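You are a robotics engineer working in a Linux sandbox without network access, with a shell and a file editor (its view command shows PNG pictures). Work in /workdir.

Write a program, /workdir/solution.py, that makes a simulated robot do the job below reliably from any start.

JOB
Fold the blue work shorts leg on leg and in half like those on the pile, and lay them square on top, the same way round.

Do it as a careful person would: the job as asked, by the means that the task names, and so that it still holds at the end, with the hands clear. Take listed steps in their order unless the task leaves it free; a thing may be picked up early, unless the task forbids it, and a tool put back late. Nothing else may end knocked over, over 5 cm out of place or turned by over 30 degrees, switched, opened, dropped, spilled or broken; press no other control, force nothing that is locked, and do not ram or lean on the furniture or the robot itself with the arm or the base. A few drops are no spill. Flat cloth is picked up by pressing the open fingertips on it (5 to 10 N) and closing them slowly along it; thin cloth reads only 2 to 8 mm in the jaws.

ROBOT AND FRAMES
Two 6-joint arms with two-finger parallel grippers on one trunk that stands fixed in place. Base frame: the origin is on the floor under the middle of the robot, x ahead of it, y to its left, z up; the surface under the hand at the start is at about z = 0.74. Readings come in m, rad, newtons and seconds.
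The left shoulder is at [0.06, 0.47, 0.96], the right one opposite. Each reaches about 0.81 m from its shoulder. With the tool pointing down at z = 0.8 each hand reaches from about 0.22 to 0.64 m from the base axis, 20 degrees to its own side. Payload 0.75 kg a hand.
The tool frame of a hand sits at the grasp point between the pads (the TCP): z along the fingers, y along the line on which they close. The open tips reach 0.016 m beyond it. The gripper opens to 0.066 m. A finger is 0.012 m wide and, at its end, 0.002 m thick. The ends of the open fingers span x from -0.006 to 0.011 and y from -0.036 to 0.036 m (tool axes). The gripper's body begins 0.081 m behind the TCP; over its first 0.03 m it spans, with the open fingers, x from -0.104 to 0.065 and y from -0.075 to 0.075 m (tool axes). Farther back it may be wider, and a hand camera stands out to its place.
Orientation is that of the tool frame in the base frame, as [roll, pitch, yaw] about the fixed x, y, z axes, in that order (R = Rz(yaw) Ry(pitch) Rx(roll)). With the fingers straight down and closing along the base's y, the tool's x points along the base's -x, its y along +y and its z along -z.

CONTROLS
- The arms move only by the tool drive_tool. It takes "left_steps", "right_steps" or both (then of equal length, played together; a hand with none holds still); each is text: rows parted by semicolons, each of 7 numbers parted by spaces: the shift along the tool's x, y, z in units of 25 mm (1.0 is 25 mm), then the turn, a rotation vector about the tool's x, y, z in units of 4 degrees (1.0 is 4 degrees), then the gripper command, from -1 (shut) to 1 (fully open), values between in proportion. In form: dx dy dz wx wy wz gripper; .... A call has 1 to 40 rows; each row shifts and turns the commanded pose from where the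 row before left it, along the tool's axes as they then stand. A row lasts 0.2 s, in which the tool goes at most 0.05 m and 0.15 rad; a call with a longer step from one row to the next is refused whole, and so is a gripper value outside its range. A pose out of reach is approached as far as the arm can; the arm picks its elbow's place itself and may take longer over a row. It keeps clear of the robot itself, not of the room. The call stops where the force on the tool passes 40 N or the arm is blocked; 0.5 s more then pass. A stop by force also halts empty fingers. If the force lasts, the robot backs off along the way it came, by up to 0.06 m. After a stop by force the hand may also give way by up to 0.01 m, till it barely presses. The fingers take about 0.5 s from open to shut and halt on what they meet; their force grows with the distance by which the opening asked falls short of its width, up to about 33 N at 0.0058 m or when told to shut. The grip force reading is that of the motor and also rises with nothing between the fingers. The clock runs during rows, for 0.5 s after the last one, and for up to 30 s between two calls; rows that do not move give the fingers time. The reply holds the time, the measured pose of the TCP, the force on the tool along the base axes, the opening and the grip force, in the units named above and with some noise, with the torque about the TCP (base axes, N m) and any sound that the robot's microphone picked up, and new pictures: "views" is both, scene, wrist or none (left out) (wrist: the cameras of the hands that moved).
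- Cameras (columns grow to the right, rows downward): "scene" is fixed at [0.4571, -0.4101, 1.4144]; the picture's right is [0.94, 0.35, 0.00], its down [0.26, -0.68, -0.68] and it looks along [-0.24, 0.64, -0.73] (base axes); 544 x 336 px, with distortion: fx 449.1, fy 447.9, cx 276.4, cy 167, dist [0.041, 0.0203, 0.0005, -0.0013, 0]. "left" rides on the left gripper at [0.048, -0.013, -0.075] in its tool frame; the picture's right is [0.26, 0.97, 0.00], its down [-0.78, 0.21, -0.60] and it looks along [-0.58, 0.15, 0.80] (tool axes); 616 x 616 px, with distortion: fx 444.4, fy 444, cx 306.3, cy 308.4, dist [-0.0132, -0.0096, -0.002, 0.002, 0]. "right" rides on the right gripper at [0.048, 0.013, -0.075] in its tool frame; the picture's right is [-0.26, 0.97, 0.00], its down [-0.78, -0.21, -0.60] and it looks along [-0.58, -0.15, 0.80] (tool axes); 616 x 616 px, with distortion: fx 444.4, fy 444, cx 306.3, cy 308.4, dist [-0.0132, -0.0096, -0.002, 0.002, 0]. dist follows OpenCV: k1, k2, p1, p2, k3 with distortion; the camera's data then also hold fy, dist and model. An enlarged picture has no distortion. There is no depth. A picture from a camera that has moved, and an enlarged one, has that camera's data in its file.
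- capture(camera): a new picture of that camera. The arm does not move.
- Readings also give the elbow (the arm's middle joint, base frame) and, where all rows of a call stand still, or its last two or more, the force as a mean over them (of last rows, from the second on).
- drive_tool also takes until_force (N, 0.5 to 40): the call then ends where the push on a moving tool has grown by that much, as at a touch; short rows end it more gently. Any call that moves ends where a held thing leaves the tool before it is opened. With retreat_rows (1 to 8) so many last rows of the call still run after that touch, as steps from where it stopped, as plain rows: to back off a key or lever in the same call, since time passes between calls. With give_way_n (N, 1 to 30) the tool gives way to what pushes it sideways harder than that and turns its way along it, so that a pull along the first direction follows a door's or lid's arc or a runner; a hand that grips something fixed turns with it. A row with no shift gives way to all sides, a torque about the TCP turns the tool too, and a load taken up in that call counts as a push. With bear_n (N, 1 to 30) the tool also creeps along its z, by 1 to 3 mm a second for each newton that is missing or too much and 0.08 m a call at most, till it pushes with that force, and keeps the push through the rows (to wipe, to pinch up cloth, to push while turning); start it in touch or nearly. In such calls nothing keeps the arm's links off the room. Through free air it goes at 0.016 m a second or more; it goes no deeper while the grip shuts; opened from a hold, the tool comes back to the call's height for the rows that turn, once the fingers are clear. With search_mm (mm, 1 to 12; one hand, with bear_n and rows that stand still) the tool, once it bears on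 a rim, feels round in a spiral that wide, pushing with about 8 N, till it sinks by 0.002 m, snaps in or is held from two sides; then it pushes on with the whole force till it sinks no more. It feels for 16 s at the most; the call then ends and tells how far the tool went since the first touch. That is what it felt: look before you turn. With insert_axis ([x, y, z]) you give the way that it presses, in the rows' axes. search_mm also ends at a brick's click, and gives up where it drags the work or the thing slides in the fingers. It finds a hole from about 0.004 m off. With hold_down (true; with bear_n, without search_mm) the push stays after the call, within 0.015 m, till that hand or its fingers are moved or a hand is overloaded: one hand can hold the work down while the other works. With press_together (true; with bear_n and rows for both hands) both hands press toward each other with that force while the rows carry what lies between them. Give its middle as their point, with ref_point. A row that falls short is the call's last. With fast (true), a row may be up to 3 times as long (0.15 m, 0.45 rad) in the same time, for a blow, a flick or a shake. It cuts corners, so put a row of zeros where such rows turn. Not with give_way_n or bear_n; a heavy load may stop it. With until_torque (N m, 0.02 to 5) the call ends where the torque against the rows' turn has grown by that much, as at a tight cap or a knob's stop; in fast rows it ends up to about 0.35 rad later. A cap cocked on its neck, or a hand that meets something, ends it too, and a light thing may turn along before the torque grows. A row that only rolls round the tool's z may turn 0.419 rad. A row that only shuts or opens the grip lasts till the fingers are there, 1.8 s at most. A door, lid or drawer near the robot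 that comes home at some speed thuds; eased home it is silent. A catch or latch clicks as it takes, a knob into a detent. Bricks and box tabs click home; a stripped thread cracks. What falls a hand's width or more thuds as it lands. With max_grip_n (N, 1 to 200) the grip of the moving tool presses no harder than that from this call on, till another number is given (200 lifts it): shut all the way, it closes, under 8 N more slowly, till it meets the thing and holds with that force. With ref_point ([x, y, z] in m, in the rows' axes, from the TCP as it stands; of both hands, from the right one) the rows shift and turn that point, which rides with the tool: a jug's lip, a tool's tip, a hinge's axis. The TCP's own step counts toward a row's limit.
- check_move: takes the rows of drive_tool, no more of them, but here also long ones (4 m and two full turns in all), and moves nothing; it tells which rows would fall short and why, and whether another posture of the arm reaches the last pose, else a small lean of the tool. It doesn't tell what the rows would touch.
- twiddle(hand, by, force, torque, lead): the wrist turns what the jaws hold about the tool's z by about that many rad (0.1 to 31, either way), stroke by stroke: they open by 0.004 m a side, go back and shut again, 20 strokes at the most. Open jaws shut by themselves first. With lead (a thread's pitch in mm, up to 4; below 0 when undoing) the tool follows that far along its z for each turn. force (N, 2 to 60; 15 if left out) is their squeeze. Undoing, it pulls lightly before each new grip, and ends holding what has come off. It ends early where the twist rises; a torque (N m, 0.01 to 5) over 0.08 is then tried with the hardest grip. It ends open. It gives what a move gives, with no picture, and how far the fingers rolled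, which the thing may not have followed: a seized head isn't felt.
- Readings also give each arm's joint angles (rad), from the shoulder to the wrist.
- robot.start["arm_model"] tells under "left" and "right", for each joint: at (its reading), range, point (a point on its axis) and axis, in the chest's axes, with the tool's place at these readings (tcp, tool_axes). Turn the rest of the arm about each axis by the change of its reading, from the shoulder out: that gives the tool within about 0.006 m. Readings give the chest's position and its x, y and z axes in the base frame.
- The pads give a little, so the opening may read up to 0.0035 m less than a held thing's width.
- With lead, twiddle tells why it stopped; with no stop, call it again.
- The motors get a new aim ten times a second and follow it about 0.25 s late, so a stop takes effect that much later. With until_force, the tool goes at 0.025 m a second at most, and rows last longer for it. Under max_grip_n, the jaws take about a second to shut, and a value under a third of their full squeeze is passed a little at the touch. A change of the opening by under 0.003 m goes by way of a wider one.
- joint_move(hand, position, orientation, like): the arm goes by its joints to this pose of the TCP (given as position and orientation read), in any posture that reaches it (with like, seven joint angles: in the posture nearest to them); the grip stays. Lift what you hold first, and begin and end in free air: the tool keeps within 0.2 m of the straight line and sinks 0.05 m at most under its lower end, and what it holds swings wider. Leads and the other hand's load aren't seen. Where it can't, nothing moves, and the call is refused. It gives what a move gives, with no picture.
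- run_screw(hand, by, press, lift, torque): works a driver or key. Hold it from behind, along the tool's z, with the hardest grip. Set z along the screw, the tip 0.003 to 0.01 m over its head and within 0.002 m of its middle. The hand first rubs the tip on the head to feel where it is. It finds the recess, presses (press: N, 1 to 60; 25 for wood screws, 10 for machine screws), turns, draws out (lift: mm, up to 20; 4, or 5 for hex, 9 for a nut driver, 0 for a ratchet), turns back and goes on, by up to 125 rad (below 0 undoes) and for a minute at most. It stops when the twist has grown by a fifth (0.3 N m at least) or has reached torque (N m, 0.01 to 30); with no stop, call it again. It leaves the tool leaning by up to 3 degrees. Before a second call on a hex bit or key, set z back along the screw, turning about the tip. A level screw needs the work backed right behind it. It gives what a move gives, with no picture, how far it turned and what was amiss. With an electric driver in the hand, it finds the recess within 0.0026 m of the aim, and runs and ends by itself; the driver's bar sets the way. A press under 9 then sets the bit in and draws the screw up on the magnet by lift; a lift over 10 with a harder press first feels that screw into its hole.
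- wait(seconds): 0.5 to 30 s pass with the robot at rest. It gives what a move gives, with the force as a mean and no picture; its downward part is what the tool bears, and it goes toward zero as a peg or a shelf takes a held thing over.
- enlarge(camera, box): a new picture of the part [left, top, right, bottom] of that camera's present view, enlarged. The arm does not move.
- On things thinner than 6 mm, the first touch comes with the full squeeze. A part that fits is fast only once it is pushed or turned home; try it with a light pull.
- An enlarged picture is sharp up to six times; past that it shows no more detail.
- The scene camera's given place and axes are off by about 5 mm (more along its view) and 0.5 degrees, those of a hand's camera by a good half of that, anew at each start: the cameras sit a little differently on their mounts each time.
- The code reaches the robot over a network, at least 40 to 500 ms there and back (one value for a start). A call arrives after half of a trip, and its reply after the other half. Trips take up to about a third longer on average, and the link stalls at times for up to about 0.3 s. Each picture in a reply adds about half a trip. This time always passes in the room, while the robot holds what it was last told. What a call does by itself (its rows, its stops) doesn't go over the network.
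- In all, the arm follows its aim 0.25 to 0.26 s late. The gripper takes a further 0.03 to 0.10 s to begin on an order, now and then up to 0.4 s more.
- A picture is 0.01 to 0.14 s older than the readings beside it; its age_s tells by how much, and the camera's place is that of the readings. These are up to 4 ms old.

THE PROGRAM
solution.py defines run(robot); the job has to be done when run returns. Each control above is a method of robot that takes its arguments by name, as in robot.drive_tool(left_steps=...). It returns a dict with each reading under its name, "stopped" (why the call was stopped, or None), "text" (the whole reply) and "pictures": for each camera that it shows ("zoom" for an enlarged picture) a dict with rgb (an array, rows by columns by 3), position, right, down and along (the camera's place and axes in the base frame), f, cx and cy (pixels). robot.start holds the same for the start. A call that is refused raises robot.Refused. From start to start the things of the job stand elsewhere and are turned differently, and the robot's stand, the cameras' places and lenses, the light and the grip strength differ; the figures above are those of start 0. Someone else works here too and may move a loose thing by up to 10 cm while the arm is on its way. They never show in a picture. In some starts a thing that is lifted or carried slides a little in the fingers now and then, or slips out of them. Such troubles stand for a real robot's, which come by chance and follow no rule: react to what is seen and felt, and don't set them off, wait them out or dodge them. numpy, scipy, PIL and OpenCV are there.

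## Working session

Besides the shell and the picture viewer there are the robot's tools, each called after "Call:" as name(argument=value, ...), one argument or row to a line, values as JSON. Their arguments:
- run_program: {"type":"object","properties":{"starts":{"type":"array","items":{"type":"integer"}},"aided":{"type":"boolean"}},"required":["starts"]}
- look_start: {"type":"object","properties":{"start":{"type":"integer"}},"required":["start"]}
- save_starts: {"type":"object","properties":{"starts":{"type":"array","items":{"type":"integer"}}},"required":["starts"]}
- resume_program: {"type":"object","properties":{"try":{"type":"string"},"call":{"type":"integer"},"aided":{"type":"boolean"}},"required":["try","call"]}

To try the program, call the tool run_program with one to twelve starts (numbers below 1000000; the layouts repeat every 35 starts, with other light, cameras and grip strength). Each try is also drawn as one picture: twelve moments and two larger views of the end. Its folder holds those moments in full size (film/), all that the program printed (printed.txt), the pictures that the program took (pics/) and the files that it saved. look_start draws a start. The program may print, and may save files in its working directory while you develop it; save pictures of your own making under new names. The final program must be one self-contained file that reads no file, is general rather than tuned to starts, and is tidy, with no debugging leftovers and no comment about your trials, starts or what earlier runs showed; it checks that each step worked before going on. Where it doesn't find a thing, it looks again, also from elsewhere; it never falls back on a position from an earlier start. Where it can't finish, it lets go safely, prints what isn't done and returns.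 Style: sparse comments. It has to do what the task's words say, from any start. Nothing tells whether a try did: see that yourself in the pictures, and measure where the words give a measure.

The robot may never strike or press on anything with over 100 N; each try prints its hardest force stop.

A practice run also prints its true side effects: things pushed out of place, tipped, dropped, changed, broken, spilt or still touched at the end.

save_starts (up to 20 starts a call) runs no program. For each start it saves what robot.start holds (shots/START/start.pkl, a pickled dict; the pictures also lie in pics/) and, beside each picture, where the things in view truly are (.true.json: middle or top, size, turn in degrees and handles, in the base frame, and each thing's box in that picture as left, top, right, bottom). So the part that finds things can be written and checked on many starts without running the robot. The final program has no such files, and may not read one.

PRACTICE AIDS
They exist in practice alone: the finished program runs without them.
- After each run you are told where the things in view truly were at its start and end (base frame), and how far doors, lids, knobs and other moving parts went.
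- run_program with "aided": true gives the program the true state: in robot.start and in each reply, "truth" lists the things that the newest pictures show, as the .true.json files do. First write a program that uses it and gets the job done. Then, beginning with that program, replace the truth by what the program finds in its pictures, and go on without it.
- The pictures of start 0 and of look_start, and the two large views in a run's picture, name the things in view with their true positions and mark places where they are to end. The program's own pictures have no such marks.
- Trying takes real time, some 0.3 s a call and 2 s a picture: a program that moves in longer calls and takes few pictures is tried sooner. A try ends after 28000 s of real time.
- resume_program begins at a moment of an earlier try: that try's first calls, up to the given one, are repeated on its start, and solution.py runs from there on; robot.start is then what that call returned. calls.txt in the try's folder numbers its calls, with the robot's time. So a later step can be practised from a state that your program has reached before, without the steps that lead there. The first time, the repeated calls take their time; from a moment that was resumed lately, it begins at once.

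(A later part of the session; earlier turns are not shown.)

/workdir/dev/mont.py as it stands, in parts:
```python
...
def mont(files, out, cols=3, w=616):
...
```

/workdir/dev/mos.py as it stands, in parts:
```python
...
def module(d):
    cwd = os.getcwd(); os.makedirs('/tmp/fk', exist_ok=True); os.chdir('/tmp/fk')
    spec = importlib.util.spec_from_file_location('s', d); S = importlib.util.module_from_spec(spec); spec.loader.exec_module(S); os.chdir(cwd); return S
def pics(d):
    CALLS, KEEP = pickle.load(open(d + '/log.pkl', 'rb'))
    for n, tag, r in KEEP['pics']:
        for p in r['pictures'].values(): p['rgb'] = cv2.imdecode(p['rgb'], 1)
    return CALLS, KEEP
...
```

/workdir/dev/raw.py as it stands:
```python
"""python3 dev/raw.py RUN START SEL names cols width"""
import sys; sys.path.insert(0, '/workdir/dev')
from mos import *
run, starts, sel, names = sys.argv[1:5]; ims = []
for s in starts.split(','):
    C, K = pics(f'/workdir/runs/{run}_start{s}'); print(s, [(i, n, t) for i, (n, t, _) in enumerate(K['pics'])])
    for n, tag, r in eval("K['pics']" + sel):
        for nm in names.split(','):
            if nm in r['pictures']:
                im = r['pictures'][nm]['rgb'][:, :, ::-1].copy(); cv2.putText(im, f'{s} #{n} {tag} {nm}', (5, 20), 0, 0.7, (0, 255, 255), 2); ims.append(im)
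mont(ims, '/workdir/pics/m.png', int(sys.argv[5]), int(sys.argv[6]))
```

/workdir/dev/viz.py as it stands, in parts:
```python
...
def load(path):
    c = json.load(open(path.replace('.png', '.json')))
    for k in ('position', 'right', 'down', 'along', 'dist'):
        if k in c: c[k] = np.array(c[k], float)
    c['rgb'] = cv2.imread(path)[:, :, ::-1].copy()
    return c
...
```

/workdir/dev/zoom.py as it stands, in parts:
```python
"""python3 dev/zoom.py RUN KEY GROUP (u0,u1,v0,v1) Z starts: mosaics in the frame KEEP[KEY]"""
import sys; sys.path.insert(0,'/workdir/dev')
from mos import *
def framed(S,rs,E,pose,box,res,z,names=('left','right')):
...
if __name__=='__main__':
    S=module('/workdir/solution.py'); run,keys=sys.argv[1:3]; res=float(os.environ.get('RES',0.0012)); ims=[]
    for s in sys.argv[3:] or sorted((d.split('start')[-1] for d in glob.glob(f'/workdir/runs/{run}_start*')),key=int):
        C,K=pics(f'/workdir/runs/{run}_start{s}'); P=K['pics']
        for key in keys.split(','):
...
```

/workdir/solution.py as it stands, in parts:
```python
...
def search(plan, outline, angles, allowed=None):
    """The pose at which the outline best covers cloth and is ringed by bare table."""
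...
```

View /workdir/runs/017_start298/film.png

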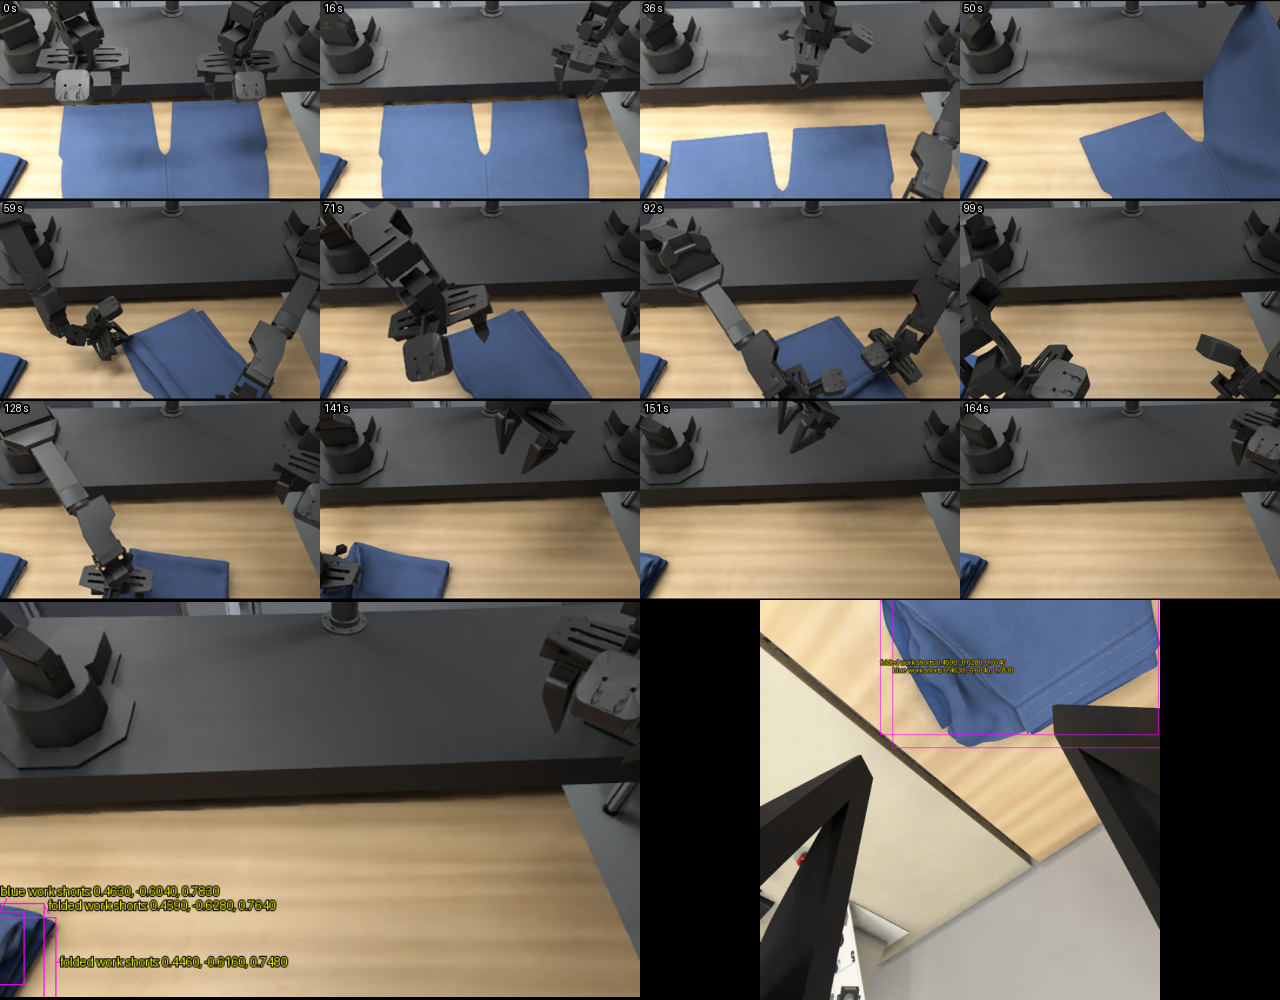

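```bash
cd /workdir; python3 - <<'E'
import pickle
for s in (35,72,145,259,298,337,446):
    C,K=pickle.load(open(f'runs/017_start{s}/log.pkl','rb'))
    out=[]
    for tag,r in C:
        for t in r.get('truth') or []:
            if t['name']=='blue work shorts': out.append(f"{tag[:4]}:{t['top_z']*1000:.0f}")
    print(s,' '.join(out[-22:]))
E
python3 dev/raw.py 017 298,35,337 '[-3:]' right 3 616
```

```text
35 rele:784 outl:784 outl:784 stac:784 find:784 stac:784 pinc:783 pinc:783 pinc:783 pinc:785 pinc:786 stac:811 stac:840 stac:841 stac:850 stac:839 stac:823 spre:813 stac:813 fina:813 fina:813 fina:813
72 rele:788 rele:786 outl:786 outl:786 stac:786 find:786 stac:786 pinc:786 pinc:786 pinc:784 stac:813 stac:836 stac:838 stac:838 stac:846 stac:818 stac:818 stac:818 stac:818 fina:818 fina:818 fina:818
145 halv:795 rele:792 rele:787 outl:787 outl:787 stac:787 find:787 stac:787 pinc:787 pinc:787 pinc:787 stac:810 stac:835 stac:833 stac:836 stac:828 stac:824 stac:824 stac:824 fina:824 fina:824 fina:824
259 rele:785 rele:785 outl:785 outl:785 stac:785 find:785 stac:785 pinc:787 pinc:783 pinc:783 stac:812 stac:841 stac:842 stac:849 stac:847 stac:836 stac:822 stac:822 stac:822 fina:822 fina:822 fina:822
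298 halv:800 rele:786 rele:783 outl:783 outl:783 stac:783 find:783 stac:783 pinc:783 pinc:782 pinc:783 stac:814 stac:844 stac:843 stac:851 stac:848 stac:824 spre:815 stac:815 fina:815 fina:815 fina:815
337 rele:798 rele:798 outl:799 outl:799 stac:799 find:799 stac:799 pinc:800 pinc:788 pinc:788 stac:813 stac:839 stac:840 stac:842 stac:840 stac:822 stac:822 stac:822 stac:822 fina:822 fina:822 fina:822
446 halv:803 rele:795 rele:791 outl:791 outl:791 stac:791 find:791 stac:791 pinc:791 pinc:791 pinc:791 stac:806 stac:837 stac:837 stac:844 stac:840 stac:819 spre:819 stac:819 fina:819 fina:819 fina:819
298 [(0, 1, 'outlook'), (1, 2, 'outlook'), (2, 3, 'outlook'), (3, 4, 'outlook'), (4, 5, 'find_pile'), (5, 13, 'shift'), (6, 18, 'fold'), (7, 19, 'fold'), (8, 20, 'fold'), (9, 21, 'fold'), (10, 26, 'outlook'), (11, 27, 'outlook'), (12, 28, 'fold'), (13, 30, 'outlook'), (14, 31, 'outlook'), (15, 32, 'halve'), (16, 35, 'pinch'), (17, 36, 'halve'), (18, 40, 'outlook'), (19, 41, 'outlook'), (20, 43, 'find_pile'), (21, 44, 'stack'), (22, 48, 'stack'), (23, 49, 'stack'), (24, 50, 'stack'), (25, 51, 'stack'), (26, 52, 'stack'), (27, 56, 'final_look'), (28, 57, 'final_look'), (29, 58, 'final_look')]
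35 [(0, 1, 'outlook'), (1, 2, 'outlook'), (2, 3, 'outlook'), (3, 4, 'outlook'), (4, 5, 'find_pile'), (5, 13, 'shift'), (6, 18, 'fold'), (7, 19, 'fold'), (8, 20, 'fold'), (9, 21, 'fold'), (10, 25, 'outlook'), (11, 26, 'outlook'), (12, 27, 'fold'), (13, 29, 'outlook'), (14, 30, 'outlook'), (15, 31, 'halve'), (16, 34, 'pinch'), (17, 35, 'halve'), (18, 39, 'outlook'), (19, 40, 'outlook'), (20, 42, 'find_pile'), (21, 43, 'stack'), (22, 49, 'stack'), (23, 50, 'stack'), (24, 51, 'stack'), (25, 52, 'stack'), (26, 53, 'stack'), (27, 57, 'final_look'), (28, 58, 'final_look'), (29, 59, 'final_look')]
337 [(0, 1, 'outlook'), (1, 2, 'outlook'), (2, 3, 'outlook'), (3, 4, 'outlook'), (4, 5, 'find_pile'), (5, 13, 'shift'), (6, 18, 'fold'), (7, 19, 'fold'), (8, 20, 'fold'), (9, 21, 'fold'), (10, 26, 'outlook'), (11, 27, 'outlook'), (12, 28, 'fold'), (13, 30, 'outlook'), (14, 31, 'outlook'), (15, 32, 'halve'), (16, 35, 'pinch'), (17, 36, 'halve'), (18, 40, 'outlook'), (19, 41, 'outlook'), (20, 43, 'find_pile'), (21, 44, 'stack'), (22, 48, 'stack'), (23, 49, 'stack'), (24, 50, 'stack'), (25, 51, 'stack'), (26, 52, 'stack'), (27, 57, 'final_look'), (28, 58, 'final_look'), (29, 59, 'final_look')]
```

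View /workdir/pics/m.png

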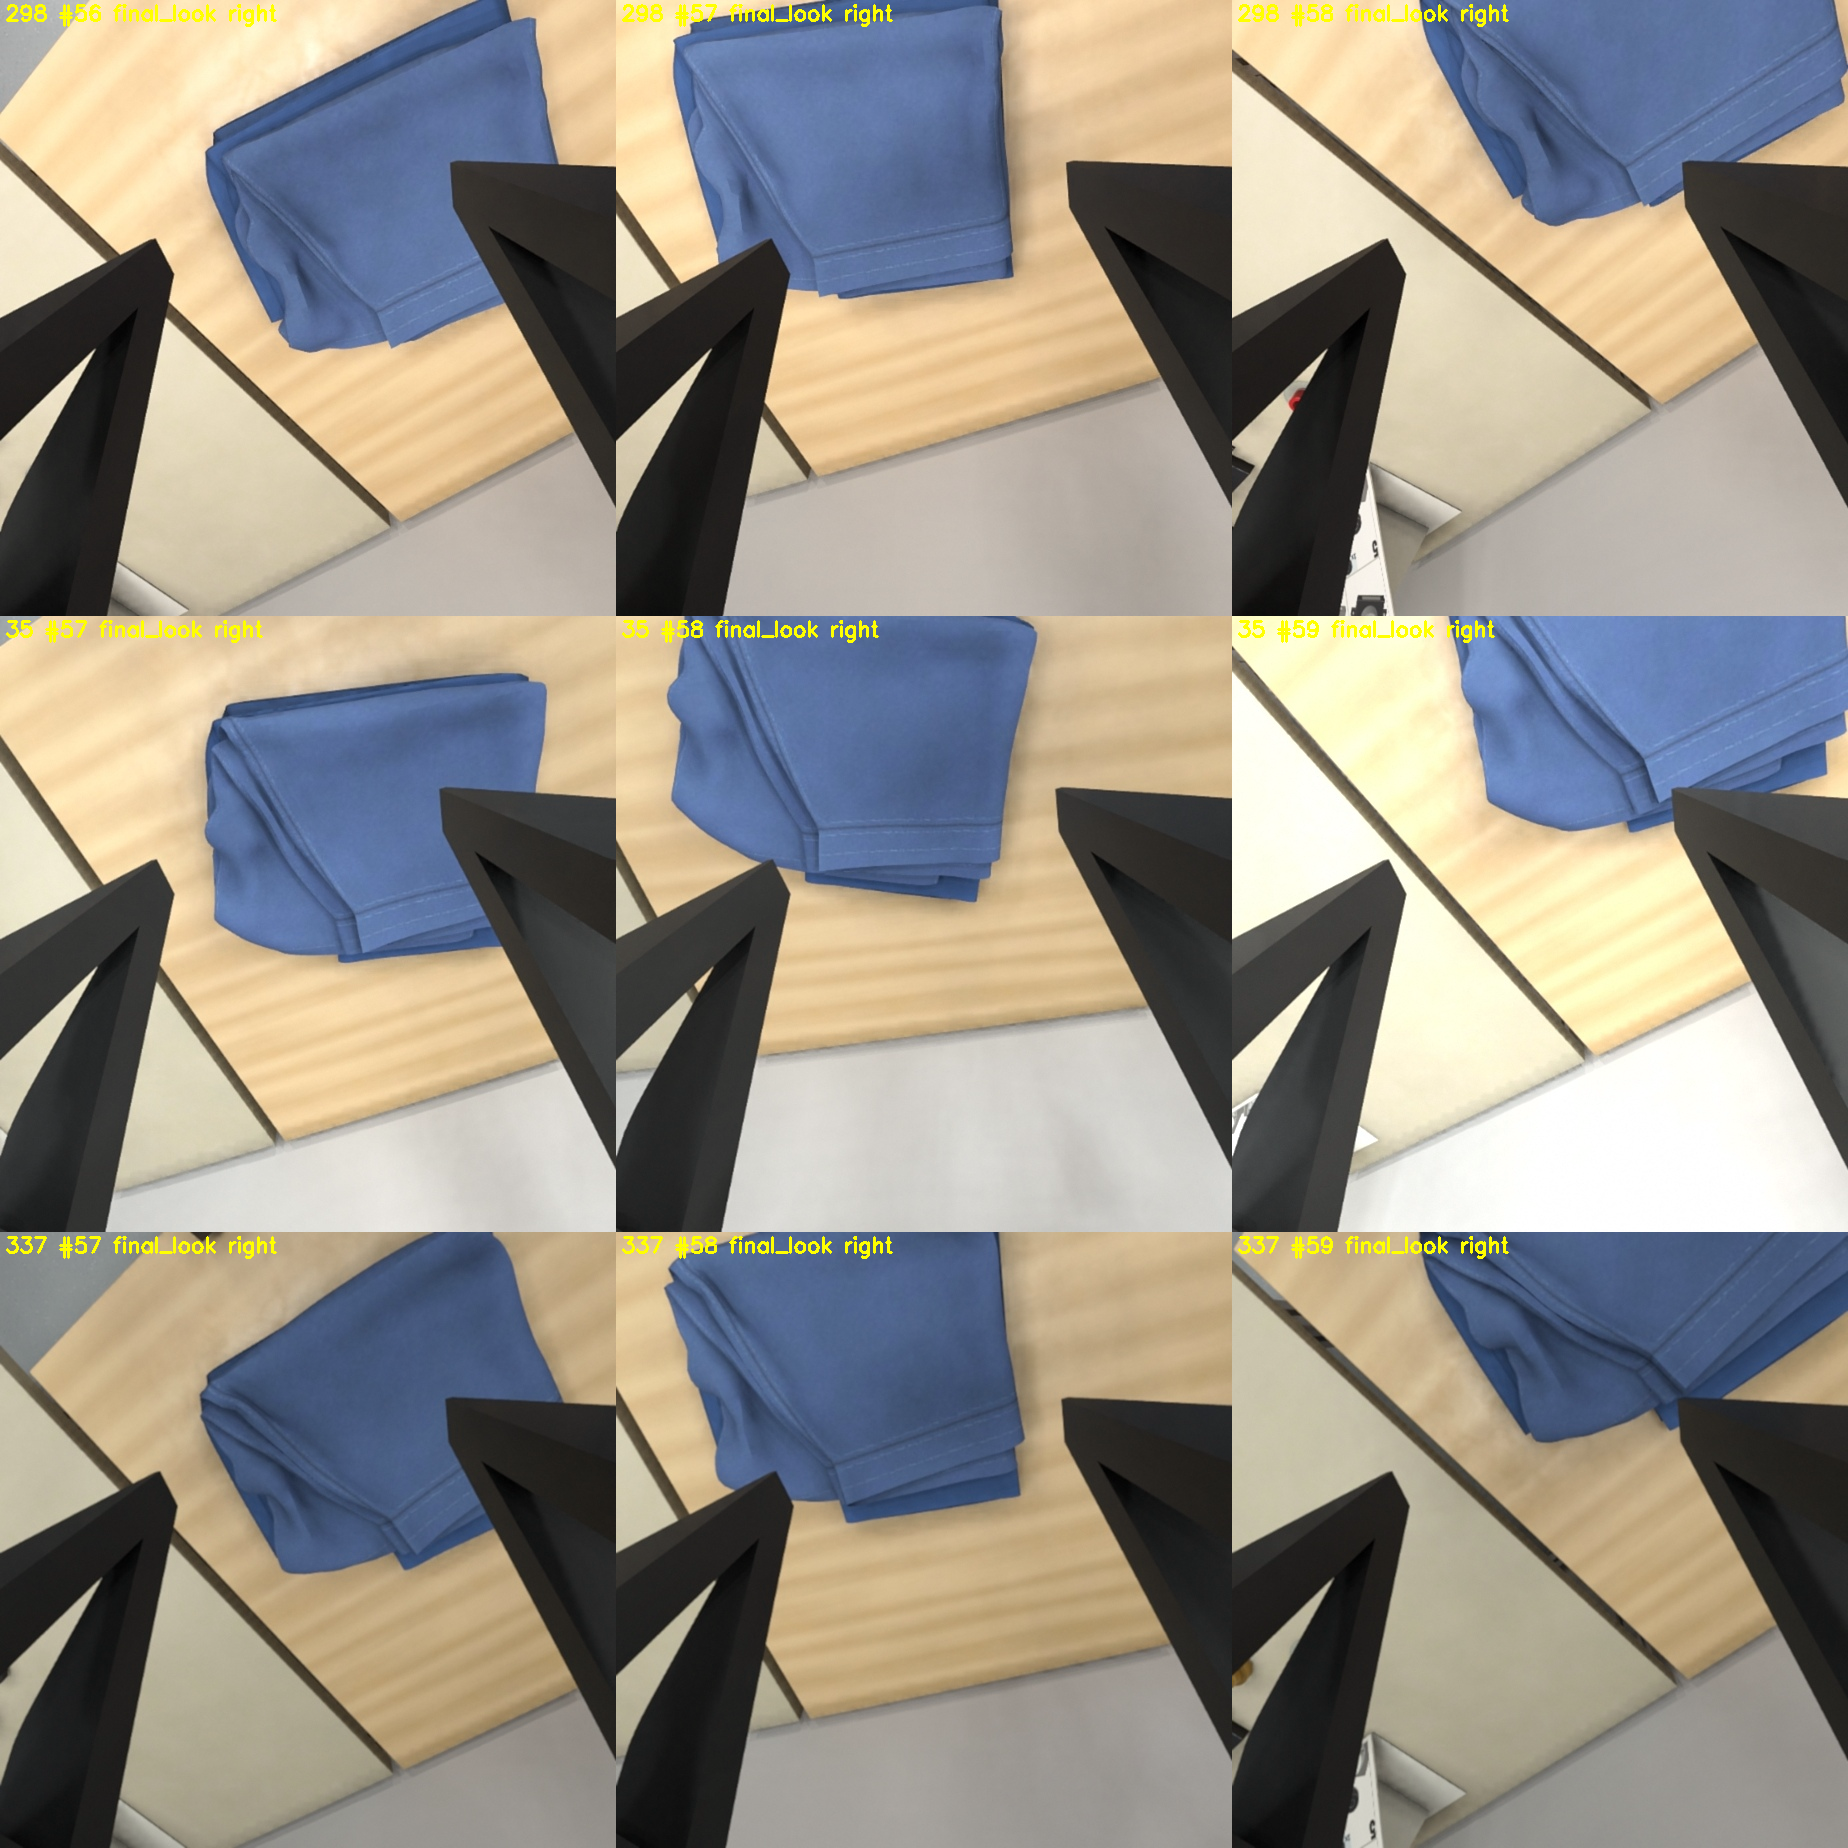

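```bash
cd /workdir; for r in 014 015 016; do for d in runs/${r}_start*; do echo -n "$d "; grep -m1 "^{'" $d/log.txt | cut -c1-230; done; done; COLS=6 RES=0.0012 python3 dev/zoom.py 017 strip
```

```text
runs/014_start10 runs/014_start11 runs/014_start12 runs/014_start17 runs/014_start19 runs/014_start20 runs/014_start21 runs/014_start24 runs/014_start26 runs/014_start3 runs/014_start31 runs/014_start7 runs/015_start10 {'stretch': 0.01, 'ul': 0.165, 'back': ((0.43, 0.21, 0.15), 0.085, 0.15), 'force': 19, 'tow': 'Y'}
runs/015_start11 {'stretch': 0.018, 'ul': 0.13, 'back': ((0.44, 0.175, 0.12), 0.09, 0.11), 'force': 19, 'tow': 'Y'}
runs/015_start12 {'stretch': 0.018, 'ul': 0.165, 'back': ((0.44, 0.175, 0.12), 0.09, 0.11), 'force': 15, 'tow': 'S'}
runs/015_start17 {'stretch': 0.01, 'ul': 0.13, 'back': ((0.43, 0.21, 0.15), 0.085, 0.15), 'force': 23, 'tow': 'Y'}
runs/015_start19 {'stretch': 0.002, 'ul': 0.165, 'back': ((0.43, 0.21, 0.15), 0.085, 0.15), 'force': 15, 'tow': 'S'}
runs/015_start20 {'stretch': 0.01, 'ul': 0.13, 'back': ((0.44, 0.175, 0.12), 0.09, 0.11), 'force': 15, 'tow': 'Y'}
runs/015_start21 {'stretch': 0.002, 'ul': 0.13, 'back': ((0.43, 0.21, 0.15), 0.085, 0.15), 'force': 19, 'tow': 'Y'}
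runs/015_start24 {'stretch': 0.01, 'ul': 0.165, 'back': ((0.44, 0.175, 0.12), 0.09, 0.11), 'force': 11, 'tow': 'S'}
runs/015_start26 {'stretch': 0.002, 'ul': 0.165, 'back': ((0.44, 0.175, 0.12), 0.09, 0.11), 'force': 23, 'tow': 'Y'}
runs/015_start3 {'stretch': 0.018, 'ul': 0.165, 'back': ((0.43, 0.21, 0.15), 0.085, 0.15), 'force': 23, 'tow': 'Y'}
runs/015_start31 {'stretch': 0.002, 'ul': 0.13, 'back': ((0.44, 0.175, 0.12), 0.09, 0.11), 'force': 11, 'tow': 'S'}
runs/015_start7 {'stretch': 0.018, 'ul': 0.13, 'back': ((0.43, 0.21, 0.15), 0.085, 0.15), 'force': 11, 'tow': 'Y'}
runs/016_start10 {'stretch': 0.006, 'ul': 0.125, 'back': ((0.425, 0.225, 0.13), 0.085, 0.165), 'hem': 'wipe', 'tow': 'S', 'u': 0.135, 'h': 0.082, 'crease': 0.012}
runs/016_start11 {'stretch': 0.006, 'ul': 0.1, 'back': ((0.43, 0.21, 0.15), 0.085, 0.15), 'hem': 'back', 'tow': 'S', 'u': 0.135, 'h': 0.082, 'crease': 0.012}
runs/016_start12 {'stretch': 0.006, 'ul': 0.125, 'back': ((0.43, 0.21, 0.15), 0.085, 0.15), 'hem': 'back', 'tow': 'W', 'u': 0.115, 'h': 0.082, 'crease': 0.012}
runs/016_start17 {'stretch': 0.006, 'ul': 0.1, 'back': ((0.425, 0.225, 0.13), 0.085, 0.165), 'hem': 'wipe', 'tow': 'V', 'u': 0.135, 'h': 0.082, 'crease': 0.0}
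runs/016_start19 {'stretch': 0.006, 'ul': 0.125, 'back': ((0.425, 0.225, 0.13), 0.085, 0.165), 'hem': 'spread', 'tow': 'W', 'u': 0.115, 'h': 0.1, 'crease': 0.0}
runs/016_start20 {'stretch': 0.006, 'ul': 0.1, 'back': ((0.43, 0.21, 0.15), 0.085, 0.15), 'hem': 'wipe', 'tow': 'W', 'u': 0.115, 'h': 0.1, 'crease': 0.0}
runs/016_start21 {'stretch': 0.006, 'ul': 0.1, 'back': ((0.425, 0.225, 0.13), 0.085, 0.165), 'hem': 'spread', 'tow': 'S', 'u': 0.135, 'h': 0.1, 'crease': 0.0}
runs/016_start24 {'stretch': 0.006, 'ul': 0.125, 'back': ((0.43, 0.21, 0.15), 0.085, 0.15), 'hem': 'wipe', 'tow': 'V', 'u': 0.115, 'h': 0.1, 'crease': 0.012}
runs/016_start26 {'stretch': 0.006, 'ul': 0.125, 'back': ((0.43, 0.21, 0.15), 0.085, 0.15), 'hem': 'spread', 'tow': 'V', 'u': 0.135, 'h': 0.1, 'crease': 0.012}
runs/016_start3 {'stretch': 0.006, 'ul': 0.125, 'back': ((0.425, 0.225, 0.13), 0.085, 0.165), 'hem': 'back', 'tow': 'V', 'u': 0.135, 'h': 0.1, 'crease': 0.012}
runs/016_start31 {'stretch': 0.006, 'ul': 0.1, 'back': ((0.43, 0.21, 0.15), 0.085, 0.15), 'hem': 'spread', 'tow': 'V', 'u': 0.115, 'h': 0.082, 'crease': 0.0}
runs/016_start7 {'stretch': 0.006, 'ul': 0.1, 'back': ((0.425, 0.225, 0.13), 0.085, 0.165), 'hem': 'back', 'tow': 'V', 'u': 0.115, 'h': 0.082, 'crease': 0.0}
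```

View /workdir/pics/m.png

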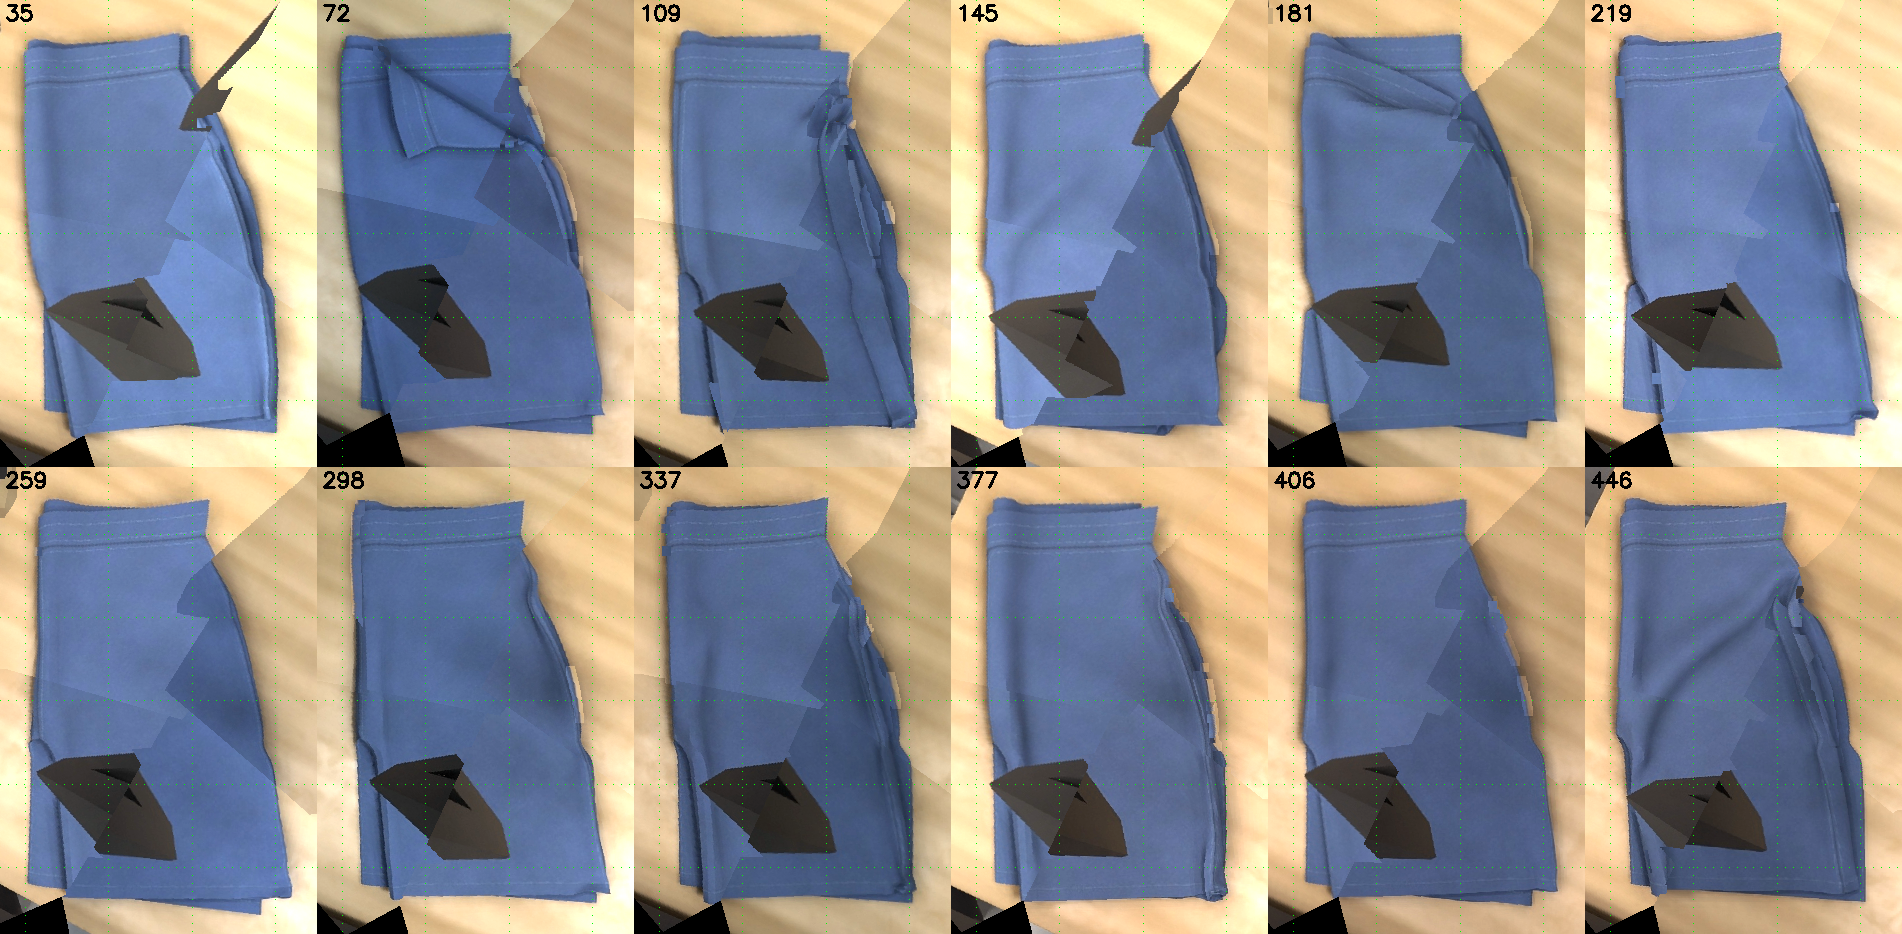

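```bash
cd /workdir; for s in 35 72 145 181 219 259 298 406; do echo "== $s"; grep -E '^(TOP|LATE|PLACED|STRIP)' runs/017_start$s/log.txt | head -4 | sed 's/array//g' | cut -c1-200; done
cat > dev/late.py <<'E'
import sys; sys.path.insert(0,'/workdir/dev')
from zoom import *
import re
S=module('/workdir/solution.py'); run=sys.argv[1]; ims=[]; res=0.0014
for s in sys.argv[2:]:
    d=f'/workdir/runs/{run}_start{s}'; C,K=pics(d); P=K['pics']
    pose=np.array([float(x) for x in re.search(r'LATE \[(.*?)\]',open(d+'/log.txt').read()).group(1).split()])
    f=[i for i,p in enumerate(P) if p[1]=='fold']; box=(-0.3,0.28,-0.38,0.05)
    for idx,names in (([f[1]],('left',)),([f[2]],('left',)),([f[2]],('right',)),([f[2]],('scene',)),([f[3]],('right',)),([f[3]+1,f[3]+2],('left','right'))):
        im=framed(S,[P[i][2] for i in idx],K['errors'],pose,box,res,0.744,names); q=S.STRIP
        cv2.polylines(im,[np.round(np.c_[(box[3]-q[:,1])/res,(box[1]-q[:,0])/res]).astype('i4')],True,(0,0,255),1)
        cv2.putText(im,s,(5,20),0,0.7,(0,255,255),2); ims.append(im)
mont(ims,'/workdir/pics/m.png',6,ims[0].shape[1])
E
python3 dev/late.py 017 259 219 406 35
```

```text
== 35
TOP [0.402 0.175 0.409] 0.18 {'left': 0.0019, 'right': 0.0019}
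LATE [0.415 0.191 0.373] 0.54
PLACED {'left': (([ 0.103, -0.225]), ([0.095, 0.227]), 0.0019), 'right': (([-0.213, -0.284]), ([-0.215,  0.298]), 0.0019)} 0.003720048071059351
STRIP [0.409 0.184 0.396] 1.3800000000000001 [1040.75    1.      0.  ]
== 72
TOP [0.406 0.187 0.326] 0.2 {'left': 0.0014, 'right': 0.0018}
LATE [0.396 0.172 0.396] 0.58
PLACED {'left': (([ 0.1  , -0.218]), ([0.093, 0.222]), 0.0014), 'right': (([-0.214, -0.287]), ([-0.215,  0.298]), 0.0019)} 0.004341140296444385
STRIP [0.39  0.166 0.426] 1.52 [1083.5    0.5    6.5]
== 145
TOP [0.414 0.189 0.369] 0.18 {'left': 0.0022, 'right': 0.0019}
LATE [0.426 0.203 0.35 ] 0.4
PLACED {'left': (([ 0.13, -0.21]), ([0.124, 0.212]), 0.0022), 'right': (([-0.217, -0.285]), ([-0.215,  0.298]), 0.0019)} 0.005800650373857014
STRIP [0.413 0.183 0.45 ] 1.6400000000000001 [1036.75    7.      0.  ]
== 181
TOP [0.402 0.185 0.404] 0.2 {'left': 0.0021, 'right': 0.0019}
LATE [0.405 0.189 0.406] 0.56
PLACED {'left': (([ 0.102, -0.224]), ([0.095, 0.227]), 0.0018), 'right': (([-0.216, -0.288]), ([-0.215,  0.298]), 0.0019)} 0.006236091497961888
STRIP [0.397 0.178 0.456] 1.74 [1084.25    1.25    0.  ]
== 219
TOP [0.41  0.187 0.327] 0.16 {'left': 0.0022, 'right': 0.0038}
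LATE [0.413 0.189 0.342] 0.58
PLACED {'left': (([ 0.13 , -0.212]), ([0.124, 0.212]), 0.0022), 'right': (([-0.217, -0.284]), ([-0.215,  0.298]), 0.0035)} 0.005338158417849898
STRIP [0.404 0.178 0.391] 1.78 [1059.75    1.5     0.  ]
== 259
TOP [0.421 0.212 0.515] 0.2 {'left': 0.0022, 'right': 0.0042}
LATE [0.4   0.187 0.455] 0.52
PLACED {'left': (([ 0.1  , -0.225]), ([0.095, 0.227]), 0.0022), 'right': (([-0.217, -0.288]), ([-0.215,  0.298]), 0.0042)} 0.005441921055931881
STRIP [0.4   0.177 0.5  ] 1.62 [1084.     0.     4.5]
== 298
TOP [0.409 0.184 0.373] 0.16 {'left': 0.0023, 'right': 0.0029}
LATE [0.411 0.185 0.383] 0.62
PLACED {'left': (([ 0.128, -0.214]), ([0.124, 0.212]), 0.0023), 'right': (([-0.215, -0.287]), ([-0.215,  0.298]), 0.003)} 0.0015845067772869374
STRIP [0.41  0.184 0.409] 1.9000000000000001 [1074.25    0.      0.  ]
== 406
TOP [0.403 0.178 0.375] 0.14 {'left': 0.0016, 'right': 0.0024}
LATE [0.408 0.182 0.4  ] 0.48
PLACED {'left': (([ 0.102, -0.228]), ([0.095, 0.227]), 0.0016), 'right': (([-0.214, -0.286]), ([-0.215,  0.298]), 0.0024)} 0.0037328256349363157
STRIP [0.407 0.172 0.442] 1.76 [1090.25    0.      0.  ]
```

View /workdir/pics/m.png

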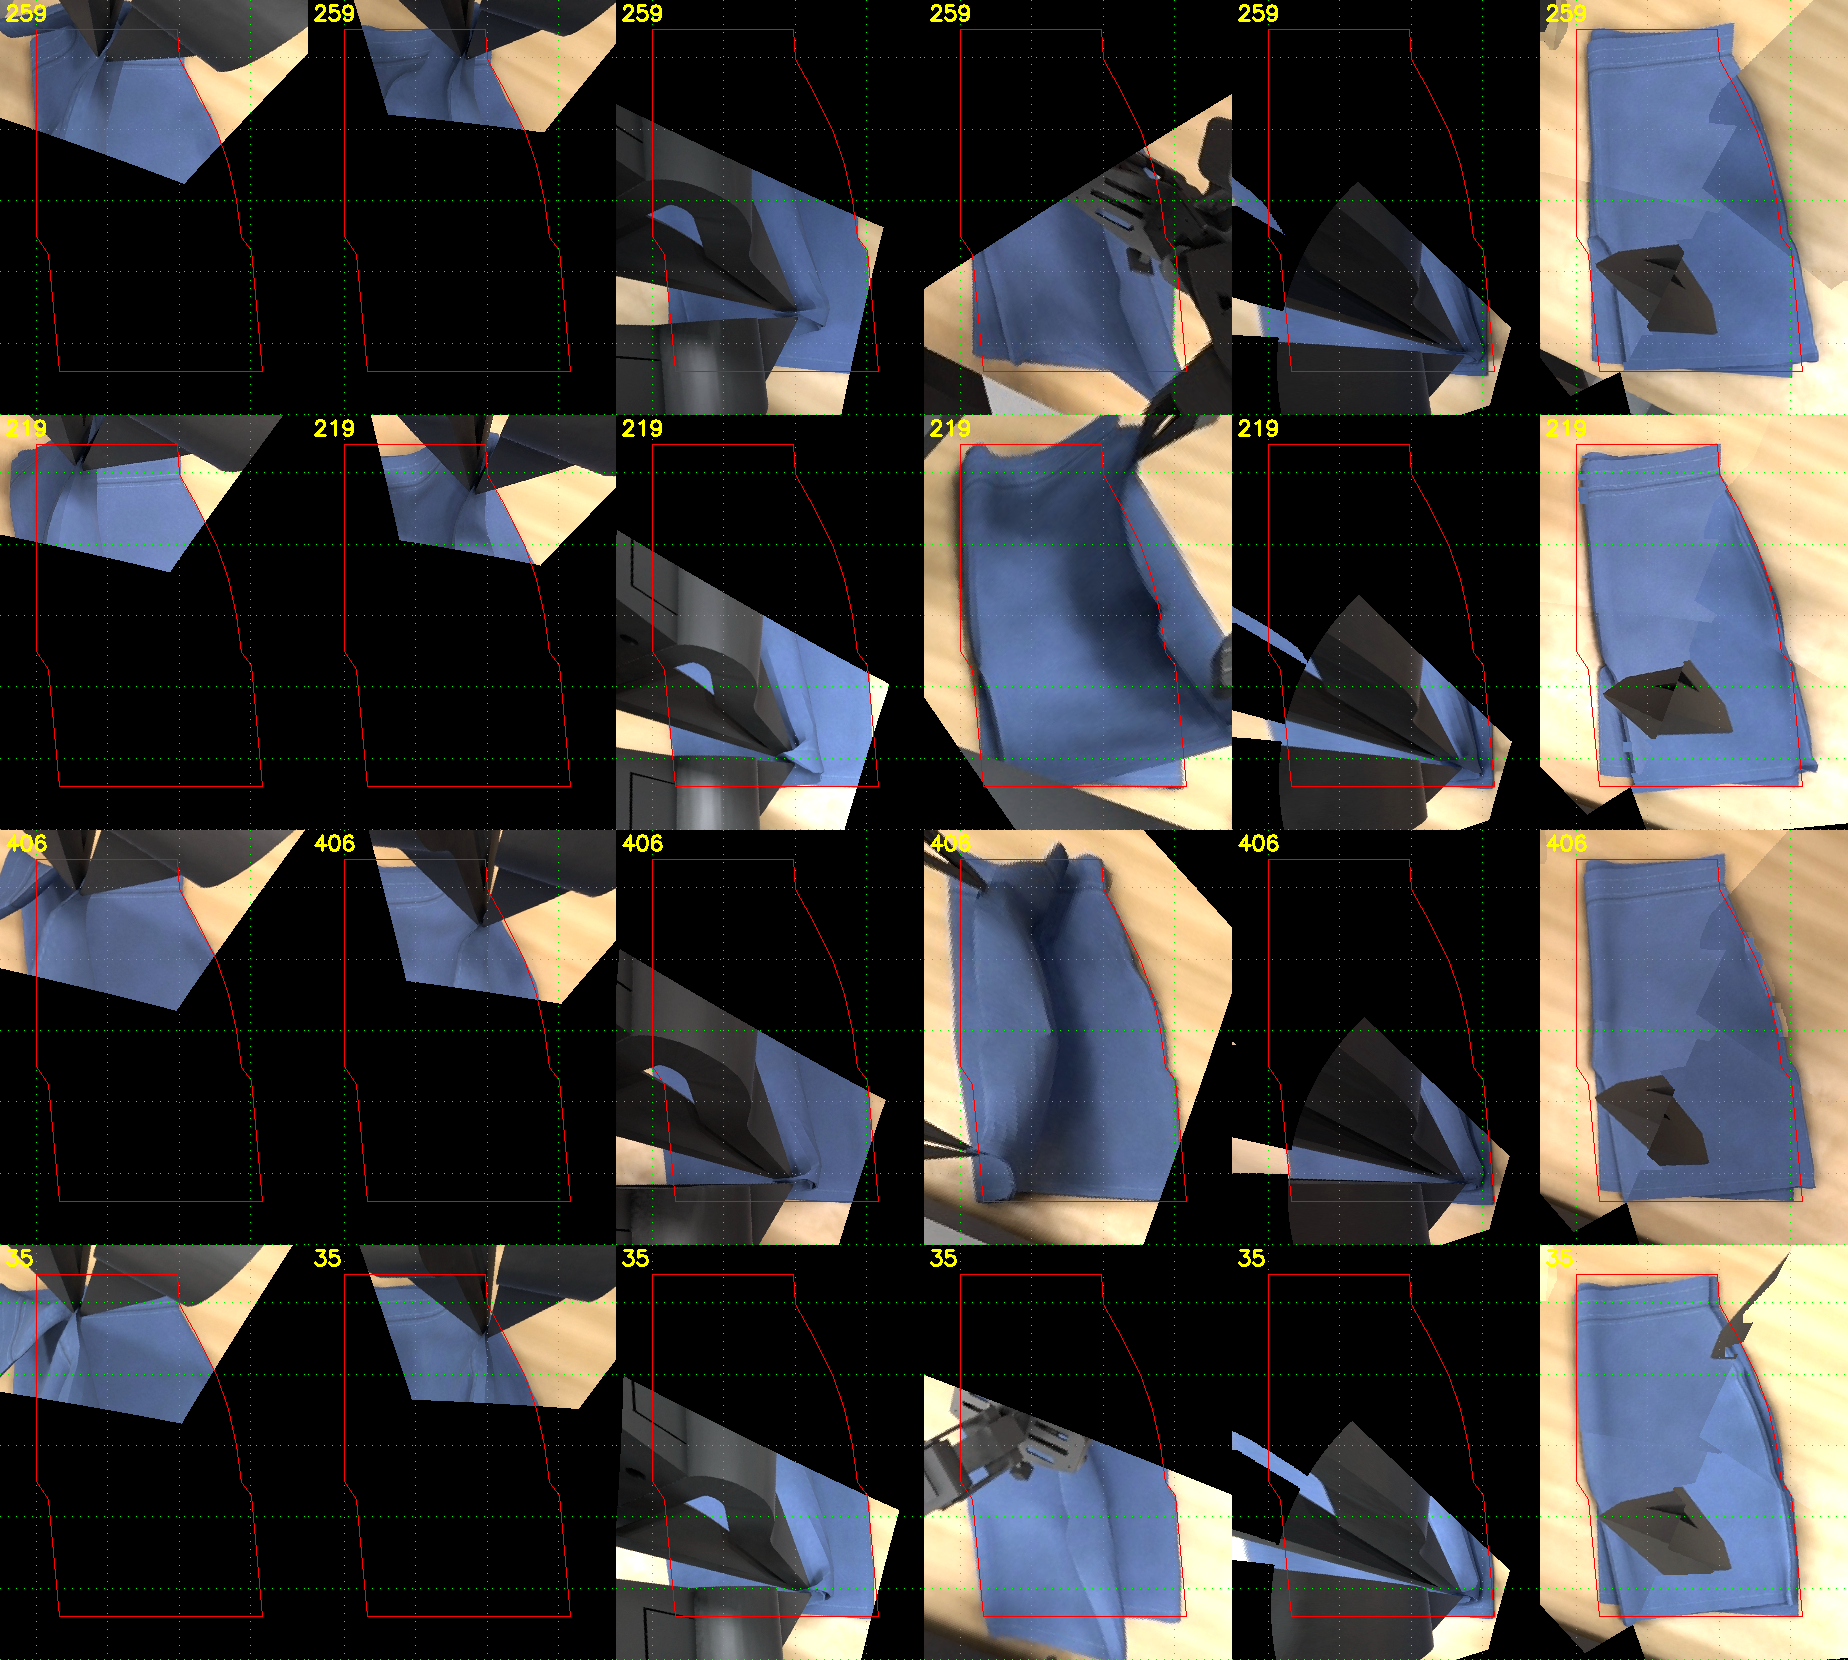

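```bash
cd /workdir; python3 - <<'E'
import pickle,glob,os
n=0
for d in sorted(glob.glob('runs/0*_start*')):
    if not os.path.exists(d+'/log.pkl'): continue
    try: C,K=pickle.load(open(d+'/log.pkl','rb'))
    except Exception as e: continue
    n+=1
    for i,(tag,r) in enumerate(C):
        if i==0: continue
        for h in ('left','right'):
            a,b=C[i-1][1].get(h+'_width',1),r.get(h+'_width',1)
            if 0.001<a<0.02 and b<0.0008 and tag not in('pinch',): print(d,i+1,tag,h,a,b,'t',C[i-1][1]['time_s'],r['time_s'],'z',r[h+'_position'][2],r[h+'_force'],str(r['stopped'])[:50])
print(n)
E
ls runs | cut -d_ -f1 | uniq -c
```

```text
runs/017_start377 36 halve right 0.0083 0.0 t 113.5 117.2 z 0.9021 [-5.3, -0.6, -0.9] stopped in row 10 (right hand): the held thing lef
72
      1 002
      1 004
      1 005
      4 006
      5 007
     10 008
     10 009
     10 010
     10 011
     12 012
     12 013
     12 014
     12 015
     12 016
     12 017
```

```bash
cd /workdir; grep -E 'left the|halve|lifted|closed' runs/015_start3/log.txt | cut -c1-150 | tail -22; python3 - <<'E'
import pickle,glob,os
for d in sorted(glob.glob('runs/0*_start*')):
    if not os.path.exists(d+'/log.pkl'): continue
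    try: C,K=pickle.load(open(d+'/log.pkl','rb'))
    except Exception as e: continue
    for i,(tag,r) in enumerate(C):
        if i and tag!='pinch' and 'left the' in str(r['stopped']): print(d,i+1,tag,[(C[i-1][1][h+'_width'],r[h+'_width']) for h in ('left','right')],str(r['stopped'])[:40])
E
```

```text
   closed {'right': ([-3.0, 1.0, 0.0], 7.1, 0.0026), 'left': ([1.0, 3.0, -0.0], 10.6, 0.0039)}
   lifted {'right': 0.0026, 'left': 0.0023}
   closed {'right': ([-2.0, 3.0, -0.0], 9.0, 0.0038)}
   lifted {'right': 0.0038}
#26 [68.9] halve l p=[0.413 0.134 0.787] e=[2. 1. 9.] tilt=18 F=[1.6, -1.6, 2.5] w=0.066
#26 [68.9] halve r p=[ 0.484 -0.05   0.788] e=[-1. -0.  9.] tilt=17 F=[2.3, 0.9, 2.3] w=0.0653
   !! stopped in row 9 (right hand): the held thing left the tool; the commanded pose is now the measured one
   closed {'left': ([1.0, -4.0, 2.0], 17.3, 0.0078), 'right': ([2.0, 2.0, 2.0], 15.4, 0.0066)}
   lifted {'left': 0.0077, 'right': 0.0065}
#32 [86.3] halve l p=[0.403 0.139 1.004] e=[ -4.  -7. -16.] tilt=16 F=[2.1, -8.0, -4.9] w=0.0077
#32 [86.3] halve r p=[ 0.476 -0.046  1.   ] e=[-15.  16. -20.] tilt=25 F=[-3.2, 7.6, -4.8] w=0.0065
#33 [90.1] halve l p=[0.613 0.004 1.003] e=[-12. -13.  -2.] tilt=55 F=[-13.8, 3.7, -4.0] w=0.0076
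#33 [90.1] halve r p=[ 0.567 -0.19   1.01 ] e=[-7. 11.  5.] tilt=21 F=[-10.8, 0.1, -6.0] w=0.0067
#34 [93.4] halve l p=[0.477 0.037 0.873] e=[ -8. -13.   8.] tilt=19 F=[-3.9, -6.4, 0.1] w=0.0073
#34 [93.4] halve r p=[ 0.431 -0.161  0.862] e=[-2.  6. -3.] tilt=17 F=[7.8, 11.8, -1.5] w=0.0067
#35 [95.8] halve l p=[0.373 0.069 0.761] e=[-5. -7. -3.] tilt=18 F=[4.7, -14.1, -1.2] w=0.0074
#35 [95.8] halve r p=[ 0.332 -0.133  0.778] e=[ 6.  9. 14.] tilt=19 F=[4.2, 10.1, 1.5] w=0.0066
   closed {'right': ([-3.0, 4.0, 2.0], 21.3, 0.0071)}
   lifted {'right': 0.0002}
   !! stopped in row 3 (right hand): the held thing left the tool; the commanded pose is now the measured one
runs/013_start31 37 halve [(0.0, 0.0), (0.0053, 0.0053)] stopped in row 1 (left hand): the held t
runs/015_start3 46 stack [(0.0661, 0.0661), (0.0002, 0.0002)] stopped in row 3 (right hand): the held 
runs/017_start377 36 halve [(0.0068, 0.0072), (0.0083, 0.0)] stopped in row 10 (right hand): the held
```

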